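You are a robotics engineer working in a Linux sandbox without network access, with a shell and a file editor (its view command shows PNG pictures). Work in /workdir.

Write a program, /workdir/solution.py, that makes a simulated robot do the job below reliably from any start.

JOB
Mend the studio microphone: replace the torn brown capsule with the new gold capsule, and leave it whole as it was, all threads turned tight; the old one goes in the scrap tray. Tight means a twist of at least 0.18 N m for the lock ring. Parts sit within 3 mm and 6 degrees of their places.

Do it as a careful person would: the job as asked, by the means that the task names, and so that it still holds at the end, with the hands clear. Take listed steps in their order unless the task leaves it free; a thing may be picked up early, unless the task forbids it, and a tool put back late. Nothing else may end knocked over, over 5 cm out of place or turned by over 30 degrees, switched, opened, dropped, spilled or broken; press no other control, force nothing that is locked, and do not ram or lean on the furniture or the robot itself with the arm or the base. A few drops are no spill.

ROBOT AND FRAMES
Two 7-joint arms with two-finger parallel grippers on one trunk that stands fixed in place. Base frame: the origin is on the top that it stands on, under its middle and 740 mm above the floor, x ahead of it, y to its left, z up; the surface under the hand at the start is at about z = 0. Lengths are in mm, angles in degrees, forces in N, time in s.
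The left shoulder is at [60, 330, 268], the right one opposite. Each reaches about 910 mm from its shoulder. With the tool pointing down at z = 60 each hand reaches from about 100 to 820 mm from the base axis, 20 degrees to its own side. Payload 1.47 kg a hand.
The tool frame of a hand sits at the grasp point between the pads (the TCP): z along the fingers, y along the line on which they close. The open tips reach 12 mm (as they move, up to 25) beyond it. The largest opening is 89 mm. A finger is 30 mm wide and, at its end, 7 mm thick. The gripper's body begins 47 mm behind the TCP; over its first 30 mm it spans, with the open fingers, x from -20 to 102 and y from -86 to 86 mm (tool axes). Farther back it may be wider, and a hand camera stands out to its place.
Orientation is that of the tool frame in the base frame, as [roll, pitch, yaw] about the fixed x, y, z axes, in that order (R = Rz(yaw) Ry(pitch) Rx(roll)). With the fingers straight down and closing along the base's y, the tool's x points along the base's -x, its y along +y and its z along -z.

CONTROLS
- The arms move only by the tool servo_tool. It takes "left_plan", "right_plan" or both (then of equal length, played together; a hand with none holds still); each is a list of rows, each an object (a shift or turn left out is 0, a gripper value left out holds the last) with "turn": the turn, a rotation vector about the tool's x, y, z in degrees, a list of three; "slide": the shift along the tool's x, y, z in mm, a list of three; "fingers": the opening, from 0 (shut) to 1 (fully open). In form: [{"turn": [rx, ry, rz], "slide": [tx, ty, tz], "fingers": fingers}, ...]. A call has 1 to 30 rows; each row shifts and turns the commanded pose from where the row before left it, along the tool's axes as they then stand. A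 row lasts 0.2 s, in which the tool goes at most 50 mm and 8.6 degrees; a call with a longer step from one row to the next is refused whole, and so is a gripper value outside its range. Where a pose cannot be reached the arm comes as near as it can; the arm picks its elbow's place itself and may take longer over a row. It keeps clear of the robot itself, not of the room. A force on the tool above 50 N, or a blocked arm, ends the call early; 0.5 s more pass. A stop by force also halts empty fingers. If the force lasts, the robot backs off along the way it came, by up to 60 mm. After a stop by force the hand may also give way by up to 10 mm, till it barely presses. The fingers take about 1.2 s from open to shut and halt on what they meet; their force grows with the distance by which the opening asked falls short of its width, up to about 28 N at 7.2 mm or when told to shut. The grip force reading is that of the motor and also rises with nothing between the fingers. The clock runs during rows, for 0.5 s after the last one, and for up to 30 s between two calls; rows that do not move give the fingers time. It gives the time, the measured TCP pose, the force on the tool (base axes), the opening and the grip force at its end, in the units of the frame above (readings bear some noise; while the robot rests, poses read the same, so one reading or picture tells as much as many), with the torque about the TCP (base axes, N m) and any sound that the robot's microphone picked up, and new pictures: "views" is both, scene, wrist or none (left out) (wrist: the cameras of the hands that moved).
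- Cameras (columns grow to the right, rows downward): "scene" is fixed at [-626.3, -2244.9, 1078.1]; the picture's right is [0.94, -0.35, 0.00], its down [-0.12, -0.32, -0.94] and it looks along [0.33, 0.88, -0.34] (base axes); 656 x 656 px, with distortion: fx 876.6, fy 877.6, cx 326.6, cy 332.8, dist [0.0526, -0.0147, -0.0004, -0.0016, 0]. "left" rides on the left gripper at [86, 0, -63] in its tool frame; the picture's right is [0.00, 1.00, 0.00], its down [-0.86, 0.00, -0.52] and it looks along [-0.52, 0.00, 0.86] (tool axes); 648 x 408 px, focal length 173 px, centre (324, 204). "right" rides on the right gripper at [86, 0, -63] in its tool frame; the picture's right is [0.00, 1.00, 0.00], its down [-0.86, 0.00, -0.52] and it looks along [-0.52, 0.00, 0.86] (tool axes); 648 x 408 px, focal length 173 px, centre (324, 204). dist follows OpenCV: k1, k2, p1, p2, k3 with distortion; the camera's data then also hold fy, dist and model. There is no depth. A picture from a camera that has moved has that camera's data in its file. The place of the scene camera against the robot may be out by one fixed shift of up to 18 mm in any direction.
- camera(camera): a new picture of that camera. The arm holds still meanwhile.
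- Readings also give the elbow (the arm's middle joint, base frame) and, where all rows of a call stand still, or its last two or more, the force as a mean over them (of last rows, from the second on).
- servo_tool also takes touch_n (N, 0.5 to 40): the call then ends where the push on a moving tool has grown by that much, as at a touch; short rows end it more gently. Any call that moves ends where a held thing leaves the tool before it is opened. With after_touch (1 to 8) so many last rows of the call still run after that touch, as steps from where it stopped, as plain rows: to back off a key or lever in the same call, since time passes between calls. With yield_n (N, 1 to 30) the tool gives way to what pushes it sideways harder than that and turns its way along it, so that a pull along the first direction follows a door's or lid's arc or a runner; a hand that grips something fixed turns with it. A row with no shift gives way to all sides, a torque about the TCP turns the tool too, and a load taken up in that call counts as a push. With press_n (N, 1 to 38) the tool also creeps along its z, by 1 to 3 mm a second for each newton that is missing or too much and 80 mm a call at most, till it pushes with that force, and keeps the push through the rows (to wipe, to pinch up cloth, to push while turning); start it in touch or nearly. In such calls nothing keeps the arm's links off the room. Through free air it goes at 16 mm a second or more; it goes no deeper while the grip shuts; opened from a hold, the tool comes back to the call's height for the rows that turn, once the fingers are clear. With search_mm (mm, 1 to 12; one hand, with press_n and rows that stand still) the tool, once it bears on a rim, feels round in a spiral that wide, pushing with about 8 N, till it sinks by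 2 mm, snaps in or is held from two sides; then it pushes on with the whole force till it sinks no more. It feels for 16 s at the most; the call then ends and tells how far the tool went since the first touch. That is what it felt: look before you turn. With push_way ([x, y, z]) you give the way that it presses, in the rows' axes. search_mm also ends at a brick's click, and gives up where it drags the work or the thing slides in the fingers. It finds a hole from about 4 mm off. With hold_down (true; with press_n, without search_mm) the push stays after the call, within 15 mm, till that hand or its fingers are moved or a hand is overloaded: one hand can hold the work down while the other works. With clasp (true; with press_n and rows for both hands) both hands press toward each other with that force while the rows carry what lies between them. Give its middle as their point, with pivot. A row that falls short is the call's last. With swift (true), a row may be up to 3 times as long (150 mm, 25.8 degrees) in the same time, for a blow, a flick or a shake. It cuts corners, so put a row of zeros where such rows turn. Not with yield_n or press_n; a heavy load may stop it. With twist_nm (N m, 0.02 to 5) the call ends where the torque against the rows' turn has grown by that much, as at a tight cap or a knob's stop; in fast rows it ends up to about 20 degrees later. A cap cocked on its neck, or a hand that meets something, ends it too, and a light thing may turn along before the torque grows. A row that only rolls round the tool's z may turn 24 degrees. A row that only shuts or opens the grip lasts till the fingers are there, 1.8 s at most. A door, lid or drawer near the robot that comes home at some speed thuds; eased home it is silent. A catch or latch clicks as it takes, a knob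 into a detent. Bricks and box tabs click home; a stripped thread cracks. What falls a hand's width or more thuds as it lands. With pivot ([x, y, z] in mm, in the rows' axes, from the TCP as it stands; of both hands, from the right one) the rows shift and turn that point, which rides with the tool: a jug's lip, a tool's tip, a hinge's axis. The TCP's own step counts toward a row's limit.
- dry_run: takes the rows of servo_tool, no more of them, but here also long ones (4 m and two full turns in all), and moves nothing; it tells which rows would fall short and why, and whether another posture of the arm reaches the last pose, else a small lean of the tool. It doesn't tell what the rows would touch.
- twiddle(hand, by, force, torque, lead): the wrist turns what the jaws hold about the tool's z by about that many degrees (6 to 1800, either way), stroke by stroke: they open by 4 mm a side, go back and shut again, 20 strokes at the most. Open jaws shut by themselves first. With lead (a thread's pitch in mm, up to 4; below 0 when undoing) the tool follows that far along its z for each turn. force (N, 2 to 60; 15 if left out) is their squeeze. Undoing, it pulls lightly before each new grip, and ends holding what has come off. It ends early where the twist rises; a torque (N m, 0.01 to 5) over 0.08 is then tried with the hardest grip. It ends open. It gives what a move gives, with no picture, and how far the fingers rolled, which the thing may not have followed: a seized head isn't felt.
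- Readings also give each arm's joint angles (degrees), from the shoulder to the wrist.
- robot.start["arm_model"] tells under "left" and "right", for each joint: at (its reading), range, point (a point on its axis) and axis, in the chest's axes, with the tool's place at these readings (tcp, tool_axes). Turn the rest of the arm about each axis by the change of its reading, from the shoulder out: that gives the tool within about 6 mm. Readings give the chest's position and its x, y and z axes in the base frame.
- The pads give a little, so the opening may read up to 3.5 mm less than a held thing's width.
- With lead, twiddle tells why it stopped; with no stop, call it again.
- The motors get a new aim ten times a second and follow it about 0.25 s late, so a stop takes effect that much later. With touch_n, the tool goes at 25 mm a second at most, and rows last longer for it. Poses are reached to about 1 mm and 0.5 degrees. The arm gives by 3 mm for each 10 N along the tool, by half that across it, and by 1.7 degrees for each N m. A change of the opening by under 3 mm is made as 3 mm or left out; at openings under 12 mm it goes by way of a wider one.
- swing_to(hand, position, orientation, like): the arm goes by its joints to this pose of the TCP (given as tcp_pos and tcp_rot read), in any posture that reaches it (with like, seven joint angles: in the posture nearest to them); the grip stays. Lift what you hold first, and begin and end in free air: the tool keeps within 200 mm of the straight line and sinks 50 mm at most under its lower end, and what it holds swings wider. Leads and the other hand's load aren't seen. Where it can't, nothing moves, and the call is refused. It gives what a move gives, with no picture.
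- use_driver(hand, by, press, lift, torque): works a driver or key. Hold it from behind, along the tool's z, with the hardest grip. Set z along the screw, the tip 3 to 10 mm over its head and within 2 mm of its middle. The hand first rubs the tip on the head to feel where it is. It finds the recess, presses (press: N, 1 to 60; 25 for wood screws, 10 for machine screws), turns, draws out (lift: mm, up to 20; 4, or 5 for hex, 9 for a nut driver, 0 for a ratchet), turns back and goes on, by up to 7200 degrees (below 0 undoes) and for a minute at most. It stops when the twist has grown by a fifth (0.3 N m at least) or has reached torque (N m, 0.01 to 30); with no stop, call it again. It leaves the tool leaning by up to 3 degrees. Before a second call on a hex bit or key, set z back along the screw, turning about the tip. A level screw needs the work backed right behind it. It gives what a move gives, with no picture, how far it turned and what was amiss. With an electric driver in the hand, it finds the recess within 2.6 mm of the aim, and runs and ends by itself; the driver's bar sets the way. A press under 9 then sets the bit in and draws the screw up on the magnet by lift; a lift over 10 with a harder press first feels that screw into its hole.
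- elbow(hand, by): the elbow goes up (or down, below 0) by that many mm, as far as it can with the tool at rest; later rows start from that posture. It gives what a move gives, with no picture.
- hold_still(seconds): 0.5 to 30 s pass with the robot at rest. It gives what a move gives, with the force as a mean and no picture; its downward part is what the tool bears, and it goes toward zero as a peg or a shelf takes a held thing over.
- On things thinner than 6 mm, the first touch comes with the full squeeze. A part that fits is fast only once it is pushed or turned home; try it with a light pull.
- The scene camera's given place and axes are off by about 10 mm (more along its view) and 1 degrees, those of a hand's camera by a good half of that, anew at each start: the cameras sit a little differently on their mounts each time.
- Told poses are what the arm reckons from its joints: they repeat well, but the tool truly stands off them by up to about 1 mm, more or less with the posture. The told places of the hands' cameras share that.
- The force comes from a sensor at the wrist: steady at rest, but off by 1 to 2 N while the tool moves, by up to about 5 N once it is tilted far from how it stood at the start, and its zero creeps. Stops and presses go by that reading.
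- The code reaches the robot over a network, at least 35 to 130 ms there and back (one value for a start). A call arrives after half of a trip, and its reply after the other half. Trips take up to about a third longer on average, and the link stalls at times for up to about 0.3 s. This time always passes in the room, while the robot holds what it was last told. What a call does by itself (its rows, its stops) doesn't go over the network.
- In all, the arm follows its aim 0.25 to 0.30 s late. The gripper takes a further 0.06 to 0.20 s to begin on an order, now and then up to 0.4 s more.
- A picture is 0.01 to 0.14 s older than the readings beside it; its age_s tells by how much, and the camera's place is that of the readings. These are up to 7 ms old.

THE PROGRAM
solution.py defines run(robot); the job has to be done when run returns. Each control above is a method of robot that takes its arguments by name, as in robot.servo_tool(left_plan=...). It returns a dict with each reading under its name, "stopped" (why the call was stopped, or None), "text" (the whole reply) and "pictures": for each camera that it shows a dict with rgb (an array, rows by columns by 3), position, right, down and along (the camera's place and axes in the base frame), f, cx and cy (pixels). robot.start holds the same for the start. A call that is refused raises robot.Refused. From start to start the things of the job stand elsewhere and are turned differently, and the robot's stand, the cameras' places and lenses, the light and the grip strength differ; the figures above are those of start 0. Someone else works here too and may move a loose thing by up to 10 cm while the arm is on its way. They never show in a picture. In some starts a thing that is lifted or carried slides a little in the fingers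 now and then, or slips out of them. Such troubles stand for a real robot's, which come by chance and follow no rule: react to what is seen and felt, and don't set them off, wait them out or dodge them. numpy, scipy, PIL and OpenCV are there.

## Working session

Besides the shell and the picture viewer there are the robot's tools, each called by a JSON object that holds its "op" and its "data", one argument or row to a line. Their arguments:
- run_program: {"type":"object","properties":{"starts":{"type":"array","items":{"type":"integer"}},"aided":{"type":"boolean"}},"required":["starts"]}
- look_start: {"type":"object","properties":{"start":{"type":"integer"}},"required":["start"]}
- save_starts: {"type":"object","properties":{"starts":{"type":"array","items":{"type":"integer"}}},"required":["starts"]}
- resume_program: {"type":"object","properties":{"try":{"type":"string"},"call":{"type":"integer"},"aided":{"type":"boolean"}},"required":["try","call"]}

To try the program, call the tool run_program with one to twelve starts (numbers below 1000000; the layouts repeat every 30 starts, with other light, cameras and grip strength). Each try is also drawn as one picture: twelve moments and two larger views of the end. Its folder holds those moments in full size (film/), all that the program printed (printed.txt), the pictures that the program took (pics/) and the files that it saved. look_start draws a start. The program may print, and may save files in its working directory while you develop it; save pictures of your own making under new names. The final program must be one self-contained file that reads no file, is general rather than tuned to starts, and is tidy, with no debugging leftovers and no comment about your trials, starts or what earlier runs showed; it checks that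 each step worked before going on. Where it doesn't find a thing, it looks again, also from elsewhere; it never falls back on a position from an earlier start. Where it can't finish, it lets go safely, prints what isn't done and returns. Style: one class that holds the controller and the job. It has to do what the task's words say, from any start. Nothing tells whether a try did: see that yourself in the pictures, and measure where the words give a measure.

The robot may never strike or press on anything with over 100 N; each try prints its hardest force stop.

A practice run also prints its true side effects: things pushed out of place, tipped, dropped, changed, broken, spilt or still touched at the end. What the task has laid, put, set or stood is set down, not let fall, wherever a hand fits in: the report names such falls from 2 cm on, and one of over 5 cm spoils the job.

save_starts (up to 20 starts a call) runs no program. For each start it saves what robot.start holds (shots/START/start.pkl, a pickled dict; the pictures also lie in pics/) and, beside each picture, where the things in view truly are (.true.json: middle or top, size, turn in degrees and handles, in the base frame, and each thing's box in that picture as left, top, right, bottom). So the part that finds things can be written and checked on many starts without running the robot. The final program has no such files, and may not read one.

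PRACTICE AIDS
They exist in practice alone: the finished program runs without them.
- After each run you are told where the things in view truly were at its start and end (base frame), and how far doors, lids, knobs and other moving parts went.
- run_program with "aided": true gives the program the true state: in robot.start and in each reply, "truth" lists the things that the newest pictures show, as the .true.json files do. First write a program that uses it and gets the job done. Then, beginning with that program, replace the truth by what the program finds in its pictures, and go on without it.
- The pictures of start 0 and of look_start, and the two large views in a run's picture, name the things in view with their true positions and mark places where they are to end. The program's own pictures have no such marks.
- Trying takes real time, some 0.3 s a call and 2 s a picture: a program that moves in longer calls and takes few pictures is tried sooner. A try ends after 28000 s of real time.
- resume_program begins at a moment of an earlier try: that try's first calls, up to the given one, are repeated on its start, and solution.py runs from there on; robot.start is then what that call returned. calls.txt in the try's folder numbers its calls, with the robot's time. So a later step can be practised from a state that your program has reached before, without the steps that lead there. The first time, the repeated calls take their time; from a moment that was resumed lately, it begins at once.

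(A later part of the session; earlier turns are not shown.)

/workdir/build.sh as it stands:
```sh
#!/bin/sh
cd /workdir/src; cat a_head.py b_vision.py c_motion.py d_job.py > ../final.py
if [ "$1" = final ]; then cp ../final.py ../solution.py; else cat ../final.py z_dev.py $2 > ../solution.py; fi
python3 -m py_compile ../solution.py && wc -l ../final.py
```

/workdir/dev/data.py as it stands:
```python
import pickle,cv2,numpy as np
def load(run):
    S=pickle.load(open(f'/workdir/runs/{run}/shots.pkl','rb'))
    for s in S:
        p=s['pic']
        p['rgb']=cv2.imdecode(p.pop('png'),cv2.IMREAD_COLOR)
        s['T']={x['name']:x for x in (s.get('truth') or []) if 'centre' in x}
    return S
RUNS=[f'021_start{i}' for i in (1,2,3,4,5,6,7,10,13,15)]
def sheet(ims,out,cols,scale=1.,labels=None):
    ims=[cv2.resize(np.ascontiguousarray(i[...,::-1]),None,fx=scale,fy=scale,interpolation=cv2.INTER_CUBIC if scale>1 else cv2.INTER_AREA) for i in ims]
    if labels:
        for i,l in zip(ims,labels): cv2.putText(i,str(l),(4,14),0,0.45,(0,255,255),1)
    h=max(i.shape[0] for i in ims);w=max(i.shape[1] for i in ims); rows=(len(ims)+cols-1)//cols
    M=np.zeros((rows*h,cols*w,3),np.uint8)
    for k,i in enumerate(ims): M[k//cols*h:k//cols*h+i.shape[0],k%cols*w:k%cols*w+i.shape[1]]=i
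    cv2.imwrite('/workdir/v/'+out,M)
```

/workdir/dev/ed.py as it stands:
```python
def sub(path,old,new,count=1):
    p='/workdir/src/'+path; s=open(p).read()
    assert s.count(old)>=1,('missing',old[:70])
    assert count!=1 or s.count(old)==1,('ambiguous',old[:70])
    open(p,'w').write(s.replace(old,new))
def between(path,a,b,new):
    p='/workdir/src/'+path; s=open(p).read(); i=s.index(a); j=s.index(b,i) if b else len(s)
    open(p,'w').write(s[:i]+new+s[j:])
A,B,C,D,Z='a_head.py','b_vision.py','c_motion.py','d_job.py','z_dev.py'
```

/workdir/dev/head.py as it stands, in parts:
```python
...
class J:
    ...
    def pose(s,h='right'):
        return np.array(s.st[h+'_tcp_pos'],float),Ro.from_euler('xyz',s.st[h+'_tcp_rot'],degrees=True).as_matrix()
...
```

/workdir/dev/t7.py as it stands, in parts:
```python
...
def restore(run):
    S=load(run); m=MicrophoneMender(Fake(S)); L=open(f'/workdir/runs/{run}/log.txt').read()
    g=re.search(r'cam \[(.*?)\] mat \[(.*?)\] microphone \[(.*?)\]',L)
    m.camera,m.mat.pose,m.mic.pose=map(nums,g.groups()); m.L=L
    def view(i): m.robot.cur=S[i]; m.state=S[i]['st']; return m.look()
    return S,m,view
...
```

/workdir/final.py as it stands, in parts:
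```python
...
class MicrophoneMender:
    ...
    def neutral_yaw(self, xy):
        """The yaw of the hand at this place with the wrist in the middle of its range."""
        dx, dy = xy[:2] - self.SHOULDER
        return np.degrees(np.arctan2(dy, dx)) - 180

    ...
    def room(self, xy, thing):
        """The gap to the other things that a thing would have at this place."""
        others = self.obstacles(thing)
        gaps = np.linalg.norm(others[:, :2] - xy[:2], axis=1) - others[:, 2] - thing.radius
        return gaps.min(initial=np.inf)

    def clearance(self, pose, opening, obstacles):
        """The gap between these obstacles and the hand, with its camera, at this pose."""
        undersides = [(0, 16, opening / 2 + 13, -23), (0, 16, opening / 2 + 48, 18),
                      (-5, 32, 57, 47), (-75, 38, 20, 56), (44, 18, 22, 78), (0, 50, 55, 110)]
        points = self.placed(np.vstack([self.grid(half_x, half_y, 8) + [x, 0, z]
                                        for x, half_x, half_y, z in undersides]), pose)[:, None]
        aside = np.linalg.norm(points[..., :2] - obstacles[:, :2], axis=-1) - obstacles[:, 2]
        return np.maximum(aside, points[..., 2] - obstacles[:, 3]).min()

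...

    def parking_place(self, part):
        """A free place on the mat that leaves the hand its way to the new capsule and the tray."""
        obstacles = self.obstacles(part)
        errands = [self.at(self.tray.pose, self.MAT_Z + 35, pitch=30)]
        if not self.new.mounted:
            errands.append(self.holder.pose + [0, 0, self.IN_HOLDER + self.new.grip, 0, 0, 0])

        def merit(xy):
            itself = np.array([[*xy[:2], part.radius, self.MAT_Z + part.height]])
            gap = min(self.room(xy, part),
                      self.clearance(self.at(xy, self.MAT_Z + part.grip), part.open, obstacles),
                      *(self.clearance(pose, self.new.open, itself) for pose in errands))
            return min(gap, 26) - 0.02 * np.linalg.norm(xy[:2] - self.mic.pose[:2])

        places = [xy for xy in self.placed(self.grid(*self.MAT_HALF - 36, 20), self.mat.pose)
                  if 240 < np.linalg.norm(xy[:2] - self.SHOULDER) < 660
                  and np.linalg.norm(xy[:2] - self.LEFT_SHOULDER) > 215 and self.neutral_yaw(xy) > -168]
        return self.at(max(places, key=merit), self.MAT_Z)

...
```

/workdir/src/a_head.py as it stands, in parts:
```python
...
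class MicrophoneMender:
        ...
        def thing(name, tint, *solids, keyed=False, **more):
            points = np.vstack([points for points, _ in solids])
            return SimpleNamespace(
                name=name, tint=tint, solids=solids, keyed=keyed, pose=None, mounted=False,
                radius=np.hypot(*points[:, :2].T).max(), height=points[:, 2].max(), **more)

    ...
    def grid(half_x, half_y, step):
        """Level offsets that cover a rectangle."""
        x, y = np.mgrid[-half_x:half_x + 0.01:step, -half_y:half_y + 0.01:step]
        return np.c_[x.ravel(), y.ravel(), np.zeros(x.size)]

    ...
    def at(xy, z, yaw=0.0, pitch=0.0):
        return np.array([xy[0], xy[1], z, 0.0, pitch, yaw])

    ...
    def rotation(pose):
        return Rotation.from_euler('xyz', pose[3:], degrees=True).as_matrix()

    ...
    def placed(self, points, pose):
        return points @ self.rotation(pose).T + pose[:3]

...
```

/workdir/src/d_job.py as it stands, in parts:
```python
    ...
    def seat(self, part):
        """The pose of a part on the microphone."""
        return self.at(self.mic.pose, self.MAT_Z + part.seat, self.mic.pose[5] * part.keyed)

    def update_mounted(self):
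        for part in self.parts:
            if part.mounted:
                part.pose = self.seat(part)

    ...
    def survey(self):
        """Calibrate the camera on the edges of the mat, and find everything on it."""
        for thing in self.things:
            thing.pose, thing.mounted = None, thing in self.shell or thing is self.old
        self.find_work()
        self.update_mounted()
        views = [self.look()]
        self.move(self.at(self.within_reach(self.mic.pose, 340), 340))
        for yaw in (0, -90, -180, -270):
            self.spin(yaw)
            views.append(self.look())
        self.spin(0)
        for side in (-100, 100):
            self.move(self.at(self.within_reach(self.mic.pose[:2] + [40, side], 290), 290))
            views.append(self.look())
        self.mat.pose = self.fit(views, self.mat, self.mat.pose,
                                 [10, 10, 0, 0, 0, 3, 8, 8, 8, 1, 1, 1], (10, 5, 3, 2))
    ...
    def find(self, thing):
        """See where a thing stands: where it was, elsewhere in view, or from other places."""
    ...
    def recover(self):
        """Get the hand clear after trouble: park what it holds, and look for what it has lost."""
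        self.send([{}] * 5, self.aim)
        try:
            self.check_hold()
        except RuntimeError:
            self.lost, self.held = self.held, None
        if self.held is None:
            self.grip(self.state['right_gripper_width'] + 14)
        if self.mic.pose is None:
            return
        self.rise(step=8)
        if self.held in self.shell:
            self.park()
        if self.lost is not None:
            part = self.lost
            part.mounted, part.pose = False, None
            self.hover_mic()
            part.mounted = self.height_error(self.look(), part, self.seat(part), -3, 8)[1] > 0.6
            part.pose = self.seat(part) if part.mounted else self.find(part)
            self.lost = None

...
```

{"op": "resume_program", "data": {
  "try": "032_start101",
  "call": 27,
  "aided": true
}}

```text
start 101: the program ran to its end; ended at 453 s after 310 calls; force stops 0; side effects: none; picture: runs/033_start101/film.png
truly, at the start (base frame, mm): windscreen middle [305.0, 80.0, 199.0], turned -90.0 degrees; new gold capsule middle [325.0, 210.0, 44.0], turned -90.0 degrees; lock ring middle [305.0, 80.0, 151.0], turned -90.0 degrees; mic scrap top [380.0, -110.0, 16.0], turned -90.0 degrees; studio microphone middle [305.0, 80.0, 90.0], turned -90.0 degrees; scrap tray middle [380.0, -110.0, 23.0], turned -90.0 degrees; microphone board middle [305.0, 80.0, 16.0], turned -90.0 degrees; microphone leaflet middle [561.0, 284.0, 133.0], turned -90.0 degrees
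truly, at the end (base frame, mm): windscreen middle [305.0, 79.0, 199.0], turned -81.0 degrees; new gold capsule middle [325.0, 210.0, 44.0], turned -90.0 degrees; lock ring middle [305.0, 80.0, 151.0], turned -90.0 degrees; mic scrap top [380.0, -110.0, 16.0], turned -90.0 degrees; studio microphone middle [305.0, 80.0, 90.0], turned -90.0 degrees; microphone board middle [305.0, 80.0, 16.0], turned -90.0 degrees; scrap tray middle [380.0, -110.0, 23.0], turned -90.0 degrees; microphone leaflet middle [561.0, 284.0, 133.0], turned -90.0 degrees
56.3 | {} | w56.5 g0.8 y0.1 3+0 | w56.8 g1.0 y0.1 2+4 | w57.2 g2.3 y0.0 11+0 | w56.8 g1.1 y-0.2 2+1 | w56.8 g1.0 y-0.2 2+3 | w56.5 g0.8 y-0.1 10+0
56.3 | {'yield_n': 1} | w56.8 g1.1 y0.1 2+1 | w56.5 g1.0 y0.0 4+0 | w56.5 g1.0 y1.1 6+3 | w56.5 g1.0 y-0.1 4+0 | w56.8 g1.2 y-2.5 13+0 | w56.8 g0.5 y0.7 8+-0
56.8 | {} | w56.5 g0.0 y0.0 7+1 | w56.5 g0.0 y0.1 7+1 | w56.5 g0.1 y-0.1 8+-0 | w56.5 g0.1 y0.1 7+-0 | w56.8 g0.2 y-0.5 7+0 | w56.5 g0.1 y-0.1 8+-0
57.3 | {} | w57.5 g0.1 y-0.3 7+-0 | w57.5 g0.2 y-0.1 8+0 | w57.5 g0.0 y0.2 40+-0 | w57.5 g0.0 y-0.2 44+-0 | w57.5 g0.3 y-0.3 44+-0 | w57.5 g0.1 y-0.1 45+-0
```

```bash
cd /workdir/dev && python3 - <<'EOF'
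from ed import *
between(C, "    def clearance(self", "    def parking_place(self", '''    def underside(self, pose, opening):
        """Points on the underside of the hand and its camera at this pose."""
        faces = [(0, 16, opening / 2 + 13, -23), (0, 16, opening / 2 + 48, 18),
                 (-5, 32, 57, 47), (-75, 38, 20, 56), (44, 18, 22, 78), (0, 50, 55, 110)]
        return self.placed(np.vstack([self.grid(half_x, half_y, 8) + [x, 0, z]
                                      for x, half_x, half_y, z in faces]), pose)

    @staticmethod
    def gap(points, obstacles):
        aside = np.linalg.norm(points[:, None, :2] - obstacles[:, :2], axis=-1) - obstacles[:, 2]
        return np.maximum(aside, points[:, 2:] - obstacles[:, 3]).min()

    def clearance(self, pose, opening, obstacles):
        """The room round the hand at this pose; unknown things may stand a little off the mat."""
        points = self.underside(pose, opening)
        on_mat = (points - self.mat.pose[:3]) @ self.rotation(self.mat.pose)
        overhang = (np.abs(on_mat[:, :2]) - self.MAT_HALF).max(axis=1) - on_mat[:, 2] / 3
        return min(self.gap(points, obstacles), 30 - overhang.max())

    def best_yaw(self, thing, z, opening, pitch=0.0):
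        """The yaw nearest to zero at which the hand gets at a thing with room to spare."""
        yaws = [yaw for yaw in range(-300, 61, 15) if abs(yaw - self.neutral_yaw(thing.pose)) < 168]
        obstacles = self.obstacles(thing)
        return max(yaws, key=lambda yaw: min(
            self.clearance(self.at(thing.pose, z, yaw, pitch), opening, obstacles), 14) - abs(yaw) / 90)

''')
sub(C, '''
        def merit(xy):
''', '''        hands = np.vstack([self.underside(pose, self.new.open) for pose in errands])

        def merit(xy):
''')
sub(C, '''            gap = min(self.room(xy, part),
                      self.clearance(self.at(xy, self.MAT_Z + part.grip), part.open, obstacles),
                      *(self.clearance(pose, self.new.open, itself) for pose in errands))
''', '''            gap = min(self.room(xy, part), self.gap(hands, itself),
                      self.clearance(self.at(xy, self.MAT_Z + part.grip), part.open, obstacles))
''')
sub(D, '''            part.pose = self.seat(part) if part.mounted else self.find(part)
''', '''            self.update_mounted()
            if not part.mounted and part in self.shell:
                part.pose = self.find(part)
''')
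EOF
cd ..; ./build.sh; cat > dev/t9.py <<'EOF'
from t7 import *
for run in ('032_start101','032_start2203','032_start4405','032_start12135','029_start54'):
    S,m,view=restore(run); M=m.mic.pose[:2]
    m.tray.pose=m.at(M+[75,-190],12); m.holder.pose=m.at(M+[20,130],12); m.spare.pose=m.at(M+[80,200],12)
    for p in m.parts: p.mounted=p is not m.new
    m.update_mounted(); out=[]
    for p in m.shell:
        p.mounted=False; p.pose=None; p.pose=m.parking_place(p); z=12+p.grip
        out.append(((p.pose[:2]-M).round(), round(m.clearance(m.at(p.pose,z),p.open,m.obstacles(p)))))
    print(M.round(),*out,'tray yaw',m.best_yaw(m.tray,47,48,30),[m.best_yaw(p,12+p.grip,p.open) for p in m.shell])
T={}
for s in load('029_start54'): T.update(s['T'])
print(T['shirt basket'])
EOF
cd dev; python3 t9.py 2>&1 | grep -v -i -e warning -e "print(run"; for r in 032_start101 032_start5506; do grep -B1 -A1 "near None" ../runs/$r/log.txt | cut -c1-100; grep -E "place" ../runs/$r/log.txt | tr '\n' ' '; echo; done
```

```text
1035 ../final.py
[305.  79.] (array([ -40., -140.]), 32) (array([100.,  80.]), 29) (array([-40., 160.]), 24) tray yaw 0 [0, 0, 0]
[305. 181.] (array([ -40., -140.]), 32) (array([100., -60.]), 14) (array([79., 60.]), 4) tray yaw 0 [0, 0, -105]
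[305.  30.] (array([ -40., -140.]), 32) (array([100.,  80.]), 30) (array([-40., 180.]), 25) tray yaw 0 [0, 0, 0]
[305. -20.] (array([ -41., -140.]), 32) (array([100.,  80.]), 29) (array([-40., 180.]), 25) tray yaw 0 [0, 0, 0]
[305. 130.] (array([ -41., -140.]), 32) (array([99., 80.]), 29) (array([-41., 120.]), 23) tray yaw 0 [0, 0, 0]
{'name': 'shirt basket', 'centre': [315.0, -338.0, 45.0], 'size': [310.0, 250.0, 90.0], 'yaw': 0.0, 'tilt': 0, 'foot_top_z': [0.0, 90.0]}
414 c296 s33 spot inner screen near [400.5 177.9   0. ] q0.79 
418 c300 s34 spot inner screen near None 
418 c300 s34 spot inner screen wide [387.5 220.7  -0. ] q0.91 
126 c82 s15 place [-100.4   79.8] 254 c164 s20 place [-100.5  -60.2] 288 c189 s22 place [99.6 79.7] 
513 c350 s33 STEP put_on windscreen
517 c354 s34 spot windscreen near None 
517 c354 s34 spot windscreen wide [231.8 -43.7  -0.1] q0.76 
522 c358 s35 spot windscreen near None 
522 c358 s35 spot windscreen wide [254.7 -81.1  -0.1] q0.92 
56 c31 s10 place [-100.5  -79.7] 184 c113 s14 place [-100.2   60.3] 213 c134 s16 place [99.9 79.8] 
```

```bash
cd /workdir/dev && python3 - <<'EOF'
from ed import *
between(C, "    def clearance(self", "    def best_yaw(self", '''    def clearance(self, pose, opening, obstacles):
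        """The room round the hand at this pose; something may lean just behind the mat."""
        points = self.underside(pose, opening)
        ahead, _, up = ((points - self.mat.pose[:3]) @ self.rotation(self.mat.pose)).T
        return min(self.gap(points, obstacles), (self.MAT_HALF[0] + 25 + up / 3 - ahead).min())

''')
EOF
cd ..; ./build.sh; cd dev; python3 t9.py 2>&1 | grep -v -i -e warning -e "print(run" | head -5
```

```text
1034 ../final.py
[305.  79.] (array([-100.,   80.]), 30) (array([-100.,  -60.]), 27) (array([100.,  80.]), 28) tray yaw 0 [0, 0, 0]
[305. 181.] (array([-100.,  -80.]), 30) (array([ -40., -220.]), 37) (array([100., -60.]), 14) tray yaw 0 [0, 0, 0]
[305.  30.] (array([-100.,   80.]), 29) (array([-100.,  -60.]), 27) (array([100.,  80.]), 28) tray yaw 0 [0, 0, 0]
[305. -20.] (array([-100.,   80.]), 30) (array([-101.,  -60.]), 27) (array([100.,  80.]), 28) tray yaw 0 [0, 0, 0]
[305. 130.] (array([-101.,  -80.]), 30) (array([99., 80.]), 29) (array([ -41., -200.]), 34) tray yaw 0 [0, 0, 0]
```

{"op": "run_program", "data": {
  "starts": [11015,13005,14013,15024,16017,17002,18031,19044,20056,21067,22078,23089]
}}

```text
start 11015: the program ran to its end; ended at 564 s after 378 calls; force stops 0; side effects: none; picture: runs/034_start11015/film.png
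truly, at the start (base frame, mm): head basket middle [305.0, 180.0, 185.0], turned -90.0 degrees; windscreen middle [305.0, 180.0, 199.0], turned -90.0 degrees; new gold capsule middle [325.0, 310.0, 44.0], turned -90.0 degrees; lock ring middle [305.0, 180.0, 151.0], turned -90.0 degrees; mic scrap top [380.0, -10.0, 16.0], turned -90.0 degrees; microphone leaflet middle [574.0, 371.0, 133.0], turned -89.0 degrees; studio microphone middle [305.0, 180.0, 90.0], turned -90.0 degrees; scrap tray middle [380.0, -10.0, 23.0], turned -90.0 degrees; microphone board middle [305.0, 180.0, 16.0], turned -90.0 degrees
truly, at the end (base frame, mm): head basket middle [305.0, 181.0, 185.0], turned -83.0 degrees; windscreen middle [305.0, 181.0, 199.0], turned -92.0 degrees; new gold capsule middle [305.0, 180.0, 181.0], turned -89.0 degrees; lock ring middle [305.0, 180.0, 151.0], turned 176.0 degrees; torn brown capsule middle [380.0, -14.0, 20.0], turned -92.0 degrees; mic scrap top [380.0, -10.0, 16.0], turned -90.0 degrees; studio microphone middle [305.0, 180.0, 90.0], turned -90.0 degrees; microphone board middle [305.0, 180.0, 16.0], turned -90.0 degrees; scrap tray middle [380.0, -10.0, 23.0], turned -90.0 degrees; microphone leaflet middle [574.0, 371.0, 133.0], turned -89.0 degrees
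The microphone is mended.

start 13005: the program ran to its end; ended at 604 s after 378 calls; force stops 0; side effects: none; picture: runs/034_start13005/film.png
truly, at the start (base frame, mm): windscreen middle [305.0, -20.0, 199.0], turned -90.0 degrees; new gold capsule middle [325.0, 110.0, 44.0], turned -90.0 degrees; lock ring middle [305.0, -20.0, 151.0], turned -90.0 degrees; mic scrap top [380.0, -210.0, 16.0], turned -90.0 degrees; scrap tray middle [380.0, -210.0, 23.0], turned -90.0 degrees; studio microphone middle [305.0, -20.0, 90.0], turned -90.0 degrees; microphone leaflet middle [589.0, 160.0, 133.0], turned -90.0 degrees; microphone board middle [305.0, -20.0, 16.0], turned -90.0 degrees; orange t-shirt middle [306.0, -485.0, 36.0], its own corners (two of the hem, then the upper outer ends) [[310.0, -564.0, 5.0], [302.0, -492.0, 5.0], [404.0, -436.0, 5.0], [229.0, -540.0, 5.0]], the middle of its top edge [329.0, -401.0, 9.0], 20% lying open; shirt basket middle [315.0, -488.0, 45.0], turned 0.0 degrees
truly, at the end (base frame, mm): windscreen middle [304.0, -20.0, 199.0], turned -90.0 degrees; new gold capsule middle [305.0, -20.0, 181.0], turned -89.0 degrees; lock ring middle [305.0, -20.0, 151.0], turned 169.0 degrees; torn brown capsule middle [385.0, -214.0, 20.0], turned -94.0 degrees; mic scrap top [380.0, -210.0, 16.0], turned -90.0 degrees; studio microphone middle [305.0, -20.0, 90.0], turned -90.0 degrees; microphone board middle [305.0, -20.0, 16.0], turned -90.0 degrees; scrap tray middle [380.0, -210.0, 23.0], turned -90.0 degrees; microphone leaflet middle [589.0, 160.0, 133.0], turned -90.0 degrees
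The microphone is mended.

start 14013: the program ran to its end; ended at 577 s after 357 calls; force stops 0; side effects: none; picture: runs/034_start14013/film.png
truly, at the start (base frame, mm): head basket middle [305.0, 80.0, 185.0], turned -90.0 degrees; windscreen middle [305.0, 80.0, 199.0], turned -90.0 degrees; new gold capsule middle [325.0, 210.0, 44.0], turned -90.0 degrees; lock ring middle [305.0, 80.0, 151.0], turned -90.0 degrees; mic scrap top [380.0, -110.0, 16.0], turned -90.0 degrees; studio microphone middle [305.0, 80.0, 90.0], turned -90.0 degrees; scrap tray middle [380.0, -110.0, 23.0], turned -90.0 degrees; microphone leaflet middle [578.0, 266.0, 133.0], turned -87.0 degrees; microphone board middle [305.0, 80.0, 16.0], turned -90.0 degrees
truly, at the end (base frame, mm): head basket middle [305.0, 80.0, 185.0], turned -90.0 degrees; windscreen middle [305.0, 80.0, 199.0], turned -92.0 degrees; new gold capsule middle [305.0, 80.0, 181.0], turned -92.0 degrees; lock ring middle [305.0, 80.0, 151.0], turned 174.0 degrees; torn brown capsule middle [383.0, -112.0, 20.0], turned -90.0 degrees; mic scrap top [380.0, -110.0, 16.0], turned -90.0 degrees; studio microphone middle [305.0, 80.0, 90.0], turned -90.0 degrees; microphone board middle [305.0, 80.0, 16.0], turned -90.0 degrees; scrap tray middle [380.0, -110.0, 23.0], turned -90.0 degrees; microphone leaflet middle [578.0, 266.0, 133.0], turned -87.0 degrees
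The microphone is mended.

start 15024: the program ran to its end; ended at 585 s after 363 calls; force stops 0; side effects: none; picture: runs/034_start15024/film.png
truly, at the start (base frame, mm): windscreen middle [305.0, 130.0, 199.0], turned -90.0 degrees; new gold capsule middle [325.0, 260.0, 44.0], turned -90.0 degrees; lock ring middle [305.0, 130.0, 151.0], turned -90.0 degrees; mic scrap top [380.0, -60.0, 16.0], turned -90.0 degrees; studio microphone middle [305.0, 130.0, 90.0], turned -90.0 degrees; microphone leaflet middle [560.0, 317.0, 133.0], turned -90.0 degrees; scrap tray middle [380.0, -60.0, 23.0], turned -90.0 degrees
truly, at the end (base frame, mm): windscreen middle [305.0, 130.0, 199.0], turned -86.0 degrees; new gold capsule middle [305.0, 130.0, 181.0], turned -90.0 degrees; lock ring middle [305.0, 130.0, 151.0], turned 170.0 degrees; torn brown capsule middle [388.0, -59.0, 20.0], turned -91.0 degrees; mic scrap top [380.0, -60.0, 16.0], turned -90.0 degrees; studio microphone middle [305.0, 130.0, 90.0], turned -89.0 degrees; microphone board middle [305.0, 130.0, 16.0], turned -90.0 degrees; scrap tray middle [380.0, -60.0, 23.0], turned -90.0 degrees; microphone leaflet middle [560.0, 317.0, 133.0], turned -90.0 degrees
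The microphone is mended.

start 16017: the program ran to its end; ended at 549 s after 359 calls; force stops 0; side effects: none; picture: runs/034_start16017/film.png
truly, at the start (base frame, mm): windscreen middle [305.0, 80.0, 199.0], turned -90.0 degrees; new gold capsule middle [325.0, 210.0, 44.0], turned -90.0 degrees; lock ring middle [305.0, 80.0, 151.0], turned -90.0 degrees; mic scrap top [380.0, -110.0, 16.0], turned -90.0 degrees; studio microphone middle [305.0, 80.0, 90.0], turned -90.0 degrees; microphone leaflet middle [580.0, 257.0, 133.0], turned -89.0 degrees; microphone board middle [305.0, 80.0, 16.0], turned -90.0 degrees
truly, at the end (base frame, mm): windscreen middle [305.0, 80.0, 199.0], turned -87.0 degrees; new gold capsule middle [305.0, 80.0, 181.0], turned -90.0 degrees; lock ring middle [305.0, 80.0, 151.0], turned 171.0 degrees; torn brown capsule middle [386.0, -114.0, 20.0], turned -92.0 degrees; mic scrap top [380.0, -110.0, 16.0], turned -90.0 degrees; studio microphone middle [305.0, 80.0, 90.0], turned -90.0 degrees; microphone board middle [305.0, 80.0, 16.0], turned -90.0 degrees; scrap tray middle [380.0, -110.0, 23.0], turned -90.0 degrees; microphone leaflet middle [580.0, 257.0, 133.0], turned -89.0 degrees
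The microphone is mended.

start 17002: the program ran to its end; ended at 565 s after 378 calls; force stops 0; side effects: none; picture: runs/034_start17002/film.png
truly, at the start (base frame, mm): head basket middle [305.0, 80.0, 185.0], turned -90.0 degrees; windscreen middle [305.0, 80.0, 199.0], turned -90.0 degrees; new gold capsule middle [325.0, 210.0, 44.0], turned -90.0 degrees; lock ring middle [305.0, 80.0, 151.0], turned -90.0 degrees; mic scrap top [380.0, -110.0, 16.0], turned -90.0 degrees; studio microphone middle [305.0, 80.0, 90.0], turned -90.0 degrees; scrap tray middle [380.0, -110.0, 23.0], turned -90.0 degrees; microphone board middle [305.0, 80.0, 16.0], turned -90.0 degrees; microphone leaflet middle [577.0, 300.0, 133.0], turned -86.0 degrees
truly, at the end (base frame, mm): head basket middle [305.0, 80.0, 185.0], turned -89.0 degrees; windscreen middle [305.0, 80.0, 199.0], turned -92.0 degrees; new gold capsule middle [305.0, 80.0, 181.0], turned -90.0 degrees; lock ring middle [305.0, 80.0, 151.0], turned 169.0 degrees; torn brown capsule middle [384.0, -111.0, 20.0], turned -94.0 degrees; mic scrap top [380.0, -110.0, 16.0], turned -90.0 degrees; studio microphone middle [305.0, 80.0, 90.0], turned -89.0 degrees; microphone board middle [305.0, 80.0, 16.0], turned -90.0 degrees; scrap tray middle [380.0, -110.0, 23.0], turned -90.0 degrees; microphone leaflet middle [577.0, 300.0, 133.0], turned -86.0 degrees
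The microphone is mended.

start 18031: the program ran to its end; ended at 589 s after 389 calls; force stops 0; side effects: none; picture: runs/034_start18031/film.png
truly, at the start (base frame, mm): head basket middle [305.0, 80.0, 185.0], turned -90.0 degrees; windscreen middle [305.0, 80.0, 199.0], turned -90.0 degrees; new gold capsule middle [325.0, 210.0, 44.0], turned -90.0 degrees; lock ring middle [305.0, 80.0, 151.0], turned -90.0 degrees; mic scrap top [380.0, -110.0, 16.0], turned -90.0 degrees; studio microphone middle [305.0, 80.0, 90.0], turned -90.0 degrees; microphone leaflet middle [583.0, 242.0, 133.0], turned -92.0 degrees; scrap tray middle [380.0, -110.0, 23.0], turned -90.0 degrees; microphone board middle [305.0, 80.0, 16.0], turned -90.0 degrees
truly, at the end (base frame, mm): head basket middle [305.0, 80.0, 185.0], turned -91.0 degrees; windscreen middle [304.0, 80.0, 199.0], turned -88.0 degrees; new gold capsule middle [305.0, 80.0, 181.0], turned -89.0 degrees; lock ring middle [305.0, 80.0, 151.0], turned 170.0 degrees; torn brown capsule middle [384.0, -113.0, 20.0], turned -90.0 degrees; mic scrap top [380.0, -110.0, 16.0], turned -90.0 degrees; studio microphone middle [305.0, 80.0, 90.0], turned -90.0 degrees; microphone board middle [305.0, 80.0, 16.0], turned -90.0 degrees; scrap tray middle [380.0, -110.0, 23.0], turned -90.0 degrees; microphone leaflet middle [583.0, 242.0, 133.0], turned -92.0 degrees
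The microphone is mended.

start 19044: the program ran to its end; ended at 756 s after 543 calls; force stops 0; side effects: none; picture: runs/034_start19044/film.png
truly, at the start (base frame, mm): windscreen middle [305.0, 130.0, 199.0], turned -90.0 degrees; new gold capsule middle [325.0, 260.0, 44.0], turned -90.0 degrees; lock ring middle [305.0, 130.0, 151.0], turned -90.0 degrees; mic scrap top [380.0, -60.0, 16.0], turned -90.0 degrees; studio microphone middle [305.0, 130.0, 90.0], turned -90.0 degrees; scrap tray middle [380.0, -60.0, 23.0], turned -90.0 degrees; microphone leaflet middle [560.0, 317.0, 133.0], turned -90.0 degrees; microphone board middle [305.0, 130.0, 16.0], turned -90.0 degrees
truly, at the end (base frame, mm): inner screen middle [215.0, -31.0, 30.0], turned -123.0 degrees; head basket middle [408.0, 215.0, 45.0], turned -90.0 degrees; windscreen middle [203.0, 71.0, 49.0], turned -90.0 degrees; new gold capsule middle [305.0, 131.0, 181.0], turned -88.0 degrees; lock ring middle [408.0, 215.0, 20.0], turned -180.0 degrees; torn brown capsule middle [387.0, -64.0, 20.0], turned -86.0 degrees; mic scrap top [380.0, -60.0, 16.0], turned -90.0 degrees; studio microphone middle [305.0, 131.0, 90.0], turned -89.0 degrees; scrap tray middle [380.0, -60.0, 23.0], turned -90.0 degrees; microphone board middle [305.0, 130.0, 16.0], turned -90.0 degrees; orange t-shirt middle [306.0, -335.0, 36.0], its own corners (two of the hem, then the upper outer ends) [[310.0, -414.0, 5.0], [302.0, -342.0, 5.0], [404.0, -286.0, 5.0], [229.0, -390.0, 5.0]], the middle of its top edge [329.0, -251.0, 9.0], 20% lying open; shirt basket middle [315.0, -338.0, 45.0], turned 0.0 degrees
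Trying again: the head basket has slipped out
 Trying again: the jaws missed the inner screen
 Trying again: the inner screen keeps moving
 Trying again: the inner screen keeps moving
 Trying again: the inner screen keeps moving
 Trying again: the inner screen keeps moving
 Stopped: the hand met something on its way to the inner screen. Not done: put the inner screen back; put the head basket back; put the windscreen back.

start 20056: the program ran to its end; ended at 563 s after 374 calls; force stops 0; side effects: none; picture: runs/034_start20056/film.png
truly, at the start (base frame, mm): windscreen middle [305.0, 80.0, 199.0], turned -90.0 degrees; new gold capsule middle [325.0, 210.0, 44.0], turned -90.0 degrees; lock ring middle [305.0, 80.0, 151.0], turned -90.0 degrees; mic scrap top [380.0, -110.0, 16.0], turned -90.0 degrees; studio microphone middle [305.0, 80.0, 90.0], turned -90.0 degrees; scrap tray middle [380.0, -110.0, 23.0], turned -90.0 degrees
truly, at the end (base frame, mm): windscreen middle [305.0, 80.0, 199.0], turned -87.0 degrees; new gold capsule middle [305.0, 80.0, 181.0], turned -91.0 degrees; lock ring middle [305.0, 80.0, 151.0], turned 171.0 degrees; torn brown capsule middle [386.0, -111.0, 20.0], turned -86.0 degrees; mic scrap top [380.0, -110.0, 16.0], turned -90.0 degrees; studio microphone middle [305.0, 80.0, 90.0], turned -90.0 degrees; microphone board middle [305.0, 80.0, 16.0], turned -90.0 degrees; scrap tray middle [380.0, -110.0, 23.0], turned -90.0 degrees; microphone leaflet middle [572.0, 254.0, 133.0], turned -87.0 degrees
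The microphone is mended.

start 21067: the program ran to its end; ended at 604 s after 405 calls; force stops 0; side effects: none; picture: runs/034_start21067/film.png
truly, at the start (base frame, mm): windscreen middle [305.0, 80.0, 199.0], turned -90.0 degrees; new gold capsule middle [325.0, 210.0, 44.0], turned -90.0 degrees; lock ring middle [305.0, 80.0, 151.0], turned -90.0 degrees; mic scrap top [380.0, -110.0, 16.0], turned -90.0 degrees; studio microphone middle [305.0, 80.0, 90.0], turned -90.0 degrees; scrap tray middle [380.0, -110.0, 23.0], turned -90.0 degrees; microphone leaflet middle [573.0, 226.0, 133.0], turned -88.0 degrees; microphone board middle [305.0, 80.0, 16.0], turned -90.0 degrees
truly, at the end (base frame, mm): windscreen middle [305.0, 81.0, 199.0], turned -88.0 degrees; new gold capsule middle [305.0, 81.0, 181.0], turned -89.0 degrees; lock ring middle [305.0, 81.0, 151.0], turned 170.0 degrees; torn brown capsule middle [381.0, -110.0, 20.0], turned -81.0 degrees; mic scrap top [380.0, -110.0, 16.0], turned -90.0 degrees; studio microphone middle [305.0, 81.0, 90.0], turned -91.0 degrees; microphone board middle [305.0, 80.0, 16.0], turned -90.0 degrees; scrap tray middle [380.0, -110.0, 23.0], turned -90.0 degrees; microphone leaflet middle [573.0, 226.0, 133.0], turned -88.0 degrees
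The microphone is mended.

start 22078: the program ran to its end; ended at 605 s after 390 calls; force stops 0; side effects: none; picture: runs/034_start22078/film.png
truly, at the start (base frame, mm): windscreen middle [305.0, 80.0, 199.0], turned -90.0 degrees; new gold capsule middle [325.0, 210.0, 44.0], turned -90.0 degrees; lock ring middle [305.0, 80.0, 151.0], turned -90.0 degrees; mic scrap top [380.0, -110.0, 16.0], turned -90.0 degrees; scrap tray middle [380.0, -110.0, 23.0], turned -90.0 degrees; studio microphone middle [305.0, 80.0, 90.0], turned -90.0 degrees; microphone leaflet middle [571.0, 227.0, 133.0], turned -90.0 degrees
truly, at the end (base frame, mm): windscreen middle [306.0, 80.0, 199.0], turned -93.0 degrees; new gold capsule middle [305.0, 80.0, 181.0], turned -89.0 degrees; lock ring middle [305.0, 80.0, 151.0], turned 170.0 degrees; torn brown capsule middle [384.0, -112.0, 20.0], turned -97.0 degrees; mic scrap top [380.0, -110.0, 16.0], turned -90.0 degrees; studio microphone middle [305.0, 80.0, 90.0], turned -90.0 degrees; microphone board middle [305.0, 80.0, 16.0], turned -90.0 degrees; scrap tray middle [380.0, -110.0, 23.0], turned -90.0 degrees; microphone leaflet middle [571.0, 227.0, 133.0], turned -90.0 degrees
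The microphone is mended.

start 23089: the program ran to its end; ended at 595 s after 389 calls; force stops 0; side effects: none; picture: runs/034_start23089/film.png
truly, at the start (base frame, mm): head basket middle [305.0, 80.0, 185.0], turned -90.0 degrees; windscreen middle [305.0, 80.0, 199.0], turned -90.0 degrees; new gold capsule middle [325.0, 210.0, 44.0], turned -90.0 degrees; lock ring middle [305.0, 80.0, 151.0], turned -90.0 degrees; mic scrap top [380.0, -110.0, 16.0], turned -90.0 degrees; studio microphone middle [305.0, 80.0, 90.0], turned -90.0 degrees; microphone leaflet middle [583.0, 288.0, 133.0], turned -88.0 degrees; scrap tray middle [380.0, -110.0, 23.0], turned -90.0 degrees; microphone board middle [305.0, 80.0, 16.0], turned -90.0 degrees
truly, at the end (base frame, mm): windscreen middle [305.0, 80.0, 199.0], turned -89.0 degrees; new gold capsule middle [305.0, 80.0, 181.0], turned -91.0 degrees; lock ring middle [305.0, 80.0, 151.0], turned 170.0 degrees; torn brown capsule middle [380.0, -110.0, 20.0], turned -89.0 degrees; mic scrap top [380.0, -110.0, 16.0], turned -90.0 degrees; studio microphone middle [305.0, 80.0, 90.0], turned -90.0 degrees; microphone board middle [305.0, 80.0, 16.0], turned -90.0 degrees; scrap tray middle [380.0, -110.0, 23.0], turned -90.0 degrees; microphone leaflet middle [583.0, 288.0, 133.0], turned -88.0 degrees
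The microphone is mended.
```

```bash
cd /workdir; ls; cat runs/034_start19044/log.txt | tail -150; ls runs/034_start19044 runs/034_start19044/film
```

```text
__pycache__
build.sh
cams.py
dev
final.py
mont.py
pics
runs
shots
solution.py
src
start0
v
186 c100 s13 lower 198.0 False [305.3 130.  198. ]
191 c105 s13 grip 0 41.5 Mz 0.00 undone 1080 [305.2 130.  198.1  -0.1]
204 c115 s13 feed 2 False 201.9:0.6 203.7:0.7 206.5:1.0 207.9:1.0 210.6:1.1 212.2:1.1 213.8:1.0
208 c117 s14 height inner screen err -0.7 q0.64  tcp [305.6 130.1 280.2]
208 c117 s14 place [99.8 79.6]
   ! 118 209.5 ['heard: thud'] stopped in row 3 (right hand): the held thing left the tool; the commanded pose is now the [406.2, 209.6, 279.8] 19.7
Trying again: the head basket has slipped out
   ! 119 210.0 [] stopped in row 1 (right hand): the held thing left the tool; the commanded pose is now the [406.0, 209.6, 279.8] 0.0
212 c120 s14 grip 14.0 13.9 Mz 0.01 undone 1080 [406.  209.6 279.8   0. ]
213 c122 s15 spot microphone near [305.  129.7   0.3] q0.94 
213 c123 s16 height head basket err 4.3 q0.13  tcp [305.6 129.6 246.8]
213 c124 s17 spot head basket wide [409.5 214.3  -0.2] q0.83 
213 c124 s17 STEP take_off inner screen
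216 c126 s18 spot microphone near [304.9 129.7   0.3] q0.94 
224 c132 s18 lower 183.0 False [305.  129.9 182.9]
226 c134 s18 grip 0 36.7 Mz 0.00 undone 1080 [305.  130.  183.2   0. ]
231 c136 s18 place [ -41.2 -179.8]
242 c142 s18 lower 41.0 True [263.8 -49.2  42.4]
244 c145 s19 spot inner screen near [264.2 -49.    0. ] q0.97 
244 c145 s19 STEP scrap_old 
247 c147 s19 grip 48 48.3 Mz -0.01 undone 1080 [264.  -49.2 242.7   0. ]
248 c149 s20 spot microphone near [305.1 129.8   0.3] q0.96 
250 c151 s21 slot yaw -0.2 
251 c153 s22 spot microphone near [305.5 129.6  -0.2] q0.96 
256 c156 s22 lower 194.0 False [305.3 130.2 194.5]
258 c158 s22 grip 0 27.5 Mz 0.01 undone 1080 [305.3 130.1 194.8  -0. ]
   ! 168 271.1 ['heard: pop']  [305.7, 132.6, 204.1] 27.5
271 c168 s22 feed 1.2 True 194.8:5.7 194.8:6.6 194.8:8.8 194.9:14.6 194.9:17.6 195.0:18.9 204.1:0.6
276 c173 s23 spot scrap tray near [379.5 -59.2  -0.4] q0.89 
287 c179 s23 lower 32.0 True [386.8 -59.2  46.7]
288 c180 s23 grip 37.6 38.1 Mz 0.02 undone 1080 [386.8 -59.2  46.7  -0.2]
292 c184 s24 spot scrap tray near [380.4 -59.4  -0.2] q0.89 
292 c185 s25 litter 0.18
292 c185 s25 STEP fit_new 
295 c187 s25 grip 48 47.9 Mz 0.02 undone 1080 [378.4 -59.1 207.9   0.1]
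298 c190 s26 spot gold capsule in its holder near [326.8 260.8  -0. ] q0.90 
304 c193 s26 lower 57.0 False [326.4 261.   57.2]
307 c195 s26 grip 0 27.5 Mz 0.00 undone 1080 [326.4 261.   57.3   0.1]
313 c200 s27 spot microphone near [304.6 130.5  -0.2] q0.92 
313 c201 s28 height gold capsule err 1.8 q0.76  tcp [304.1 130.1 227.4]
321 c208 s28 feed -1.5 True 204.1:0.0 202.4:0.0 201.3:0.2 201.3:3.7
330 c216 s28 feed -1.5 True 203.7:0.1 202.7:0.1 201.3:0.4 201.3:2.8
339 c224 s28 feed -1.5 True 204.2:0.0 202.2:0.1 201.4:0.6 201.4:4.0
350 c234 s28 feed -1.5 True 204.4:0.0 202.3:0.1 201.3:0.7 201.2:4.1
361 c244 s28 feed -1.5 True 203.9:0.0 202.8:0.1 201.6:0.0 201.4:3.0
371 c253 s28 feed -1.5 True 204.0:0.1 202.7:0.0 201.2:0.7 201.2:2.8
382 c263 s28 feed -1.5 True 204.3:0.1 202.1:0.0 201.4:0.2 201.3:2.7
391 c271 s28 feed -1.5 True 203.8:0.1 202.7:0.2 201.8:0.1 201.6:3.6
399 c278 s28 feed -1.5 True 203.9:0.2 203.0:0.1 201.4:2.4
411 c288 s28 feed -1.5 True 203.8:0.1 202.7:0.0 201.5:0.7 201.4:3.8
425 c300 s28 feed -1.5 True 202.6:0.1 200.6:0.1 199.8:0.1 197.8:0.2 196.5:0.1 195.9:0.7 195.1:3.0
426 c301 s28 grip 48 47.9 Mz 0.01 undone 1080 [305.2 132.7 193.3  -0.4]
429 c303 s28 grip 0 0.0 Mz -0.01 undone 1080 [303.6 130.9 234.9  -0.4]
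   ! 314 443.1 ['heard: snap']  [304.4, 131.6, 226.0] 0.0
443 c314 s28 feed -2 True 227.6:2.3 227.3:5.6 227.2:6.9 227.1:9.9 226.8:12.5 226.6:14.8 226.0:17.4
445 c315 s28 STEP put_on inner screen
450 c320 s29 spot inner screen near [263.8 -48.    0. ] q0.93 
456 c323 s29 lower 43.0 False [264.8 -48.5  42.5]
460 c326 s29 grip 0 0.0 Mz 0.00 undone 1080 [263.7 -47.9  43.    0. ]
Trying again: the jaws missed the inner screen
464 c329 s29 grip 14.0 13.9 Mz 0.00 undone 1080 [263.7 -47.9  42.9   0. ]
472 c332 s30 spot microphone near [304.5 130.4  -0.2] q0.94 
472 c333 s31 height inner screen err 5.6 q0.28  tcp [305.4 130.1 242.2]
472 c334 s32 spot inner screen wide [207.9  -3.6  -0.2] q0.47 
482 c339 s33 spot inner screen near None 
482 c339 s33 spot inner screen wide None 
490 c344 s34 spot inner screen near None 
490 c344 s34 spot inner screen wide [ 410.7 -132.5   -0.2] q0.54 
495 c347 s35 spot inner screen near None 
495 c347 s35 spot inner screen wide None 
500 c351 s36 spot inner screen near [ 416.5 -137.    -0.2] q0.49 
504 c354 s37 spot inner screen near None 
504 c354 s37 spot inner screen wide None 
510 c358 s38 spot inner screen near [ 419.9 -141.2   -0.2] q0.52 
513 c361 s39 spot inner screen near None 
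513 c361 s39 spot inner screen wide None 
521 c366 s40 spot inner screen near [ 416.7 -136.    -0.2] q0.53 
525 c369 s41 spot inner screen near None 
525 c369 s41 spot inner screen wide None 
530 c373 s42 spot inner screen near [ 416.2 -137.6   -0.2] q0.50 
534 c376 s43 spot inner screen near None 
534 c376 s43 spot inner screen wide None 
540 c381 s44 spot inner screen near [ 414.4 -140.6   -0.2] q0.56 
Trying again: the inner screen keeps moving
548 c387 s45 spot inner screen near None 
548 c387 s45 spot inner screen wide None 
554 c391 s46 spot inner screen near [ 416.7 -134.9   -0.2] q0.49 
557 c394 s47 spot inner screen near None 
557 c394 s47 spot inner screen wide None 
563 c398 s48 spot inner screen near [ 417.  -134.3   -0.2] q0.53 
568 c401 s49 spot inner screen near None 
568 c401 s49 spot inner screen wide None 
573 c405 s50 spot inner screen near [ 413.8 -139.6   -0.2] q0.53 
578 c408 s51 spot inner screen near None 
578 c408 s51 spot inner screen wide None 
583 c412 s52 spot inner screen near [ 416.1 -139.7   -0.2] q0.49 
587 c415 s53 spot inner screen near None 
587 c415 s53 spot inner screen wide None 
593 c420 s54 spot inner screen near [ 416.6 -137.1   -0.2] q0.53 
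596 c423 s55 spot inner screen near None 
596 c423 s55 spot inner screen wide None 
604 c428 s56 spot inner screen near [ 419.4 -132.4   -0.2] q0.46 
Trying again: the inner screen keeps moving
612 c434 s57 spot inner screen near None 
612 c434 s57 spot inner screen wide None 
618 c439 s58 spot inner screen near [ 419.5 -144.2   -0.2] q0.47 
622 c442 s59 spot inner screen near None 
622 c442 s59 spot inner screen wide None 
627 c446 s60 spot inner screen near [ 411.7 -135.1   -0.2] q0.47 
631 c449 s61 spot inner screen near None 
631 c449 s61 spot inner screen wide None 
636 c453 s62 spot inner screen near [ 417.7 -134.6   -0.2] q0.51 
640 c456 s63 spot inner screen near None 
640 c456 s63 spot inner screen wide None 
646 c461 s64 spot inner screen near [ 420.3 -148.3   -0.2] q0.52 
649 c464 s65 spot inner screen near None 
649 c464 s65 spot inner screen wide None 
655 c468 s66 spot inner screen near [ 414.1 -137.    -0.2] q0.55 
659 c471 s67 spot inner screen near None 
659 c471 s67 spot inner screen wide None 
664 c475 s68 spot inner screen near [ 414.6 -139.5   -0.2] q0.57 
Trying again: the inner screen keeps moving
672 c481 s69 spot inner screen near None 
672 c481 s69 spot inner screen wide None 
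678 c485 s70 spot inner screen near [ 418.7 -140.    -0.2] q0.53 
682 c488 s71 spot inner screen near None 
682 c488 s71 spot inner screen wide None 
688 c493 s72 spot inner screen near [ 416.5 -133.5   -0.2] q0.46 
692 c496 s73 spot inner screen near None 
692 c496 s73 spot inner screen wide None 
698 c500 s74 spot inner screen near [ 413.8 -131.5   -0.2] q0.52 
701 c503 s75 spot inner screen near None 
701 c503 s75 spot inner screen wide None 
708 c508 s76 spot inner screen near [ 416.6 -135.    -0.2] q0.45 
711 c511 s77 spot inner screen near None 
711 c511 s77 spot inner screen wide None 
717 c515 s78 spot inner screen near [ 418.  -139.9   -0.2] q0.56 
720 c518 s79 spot inner screen near None 
720 c518 s79 spot inner screen wide None 
726 c522 s80 spot inner screen near None 
726 c522 s80 spot inner screen wide None 
728 c524 s81 spot inner screen near None 
728 c524 s81 spot inner screen wide [211.  -24.9  -0.2] q0.64 
Trying again: the inner screen keeps moving
737 c530 s82 spot inner screen near [213.7 -19.7  -0.2] q0.53 
738 c532 s83 spot inner screen near [216.7 -16.4  -0.2] q0.59 
739 c534 s84 spot inner screen near [216.5 -16.6  -0.2] q0.52 
748 c540 s84 lower 43.0 True [216.3 -16.6  65.5]
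Stopped: the hand met something on its way to the inner screen. Not done: put the inner screen back; put the head basket back; put the windscreen back.
756 c543 s84 END
runs/034_start19044:
calls.txt
film
film.png
log.txt
pics
printed.txt
shots.pkl
solution.py

runs/034_start19044/film:
00_0s.png
01_50s.png
02_89s.png
03_113s.png
04_142s.png
05_181s.png
06_253s.png
07_316s.png
08_389s.png
09_482s.png
10_664s.png
11_756s.png
```

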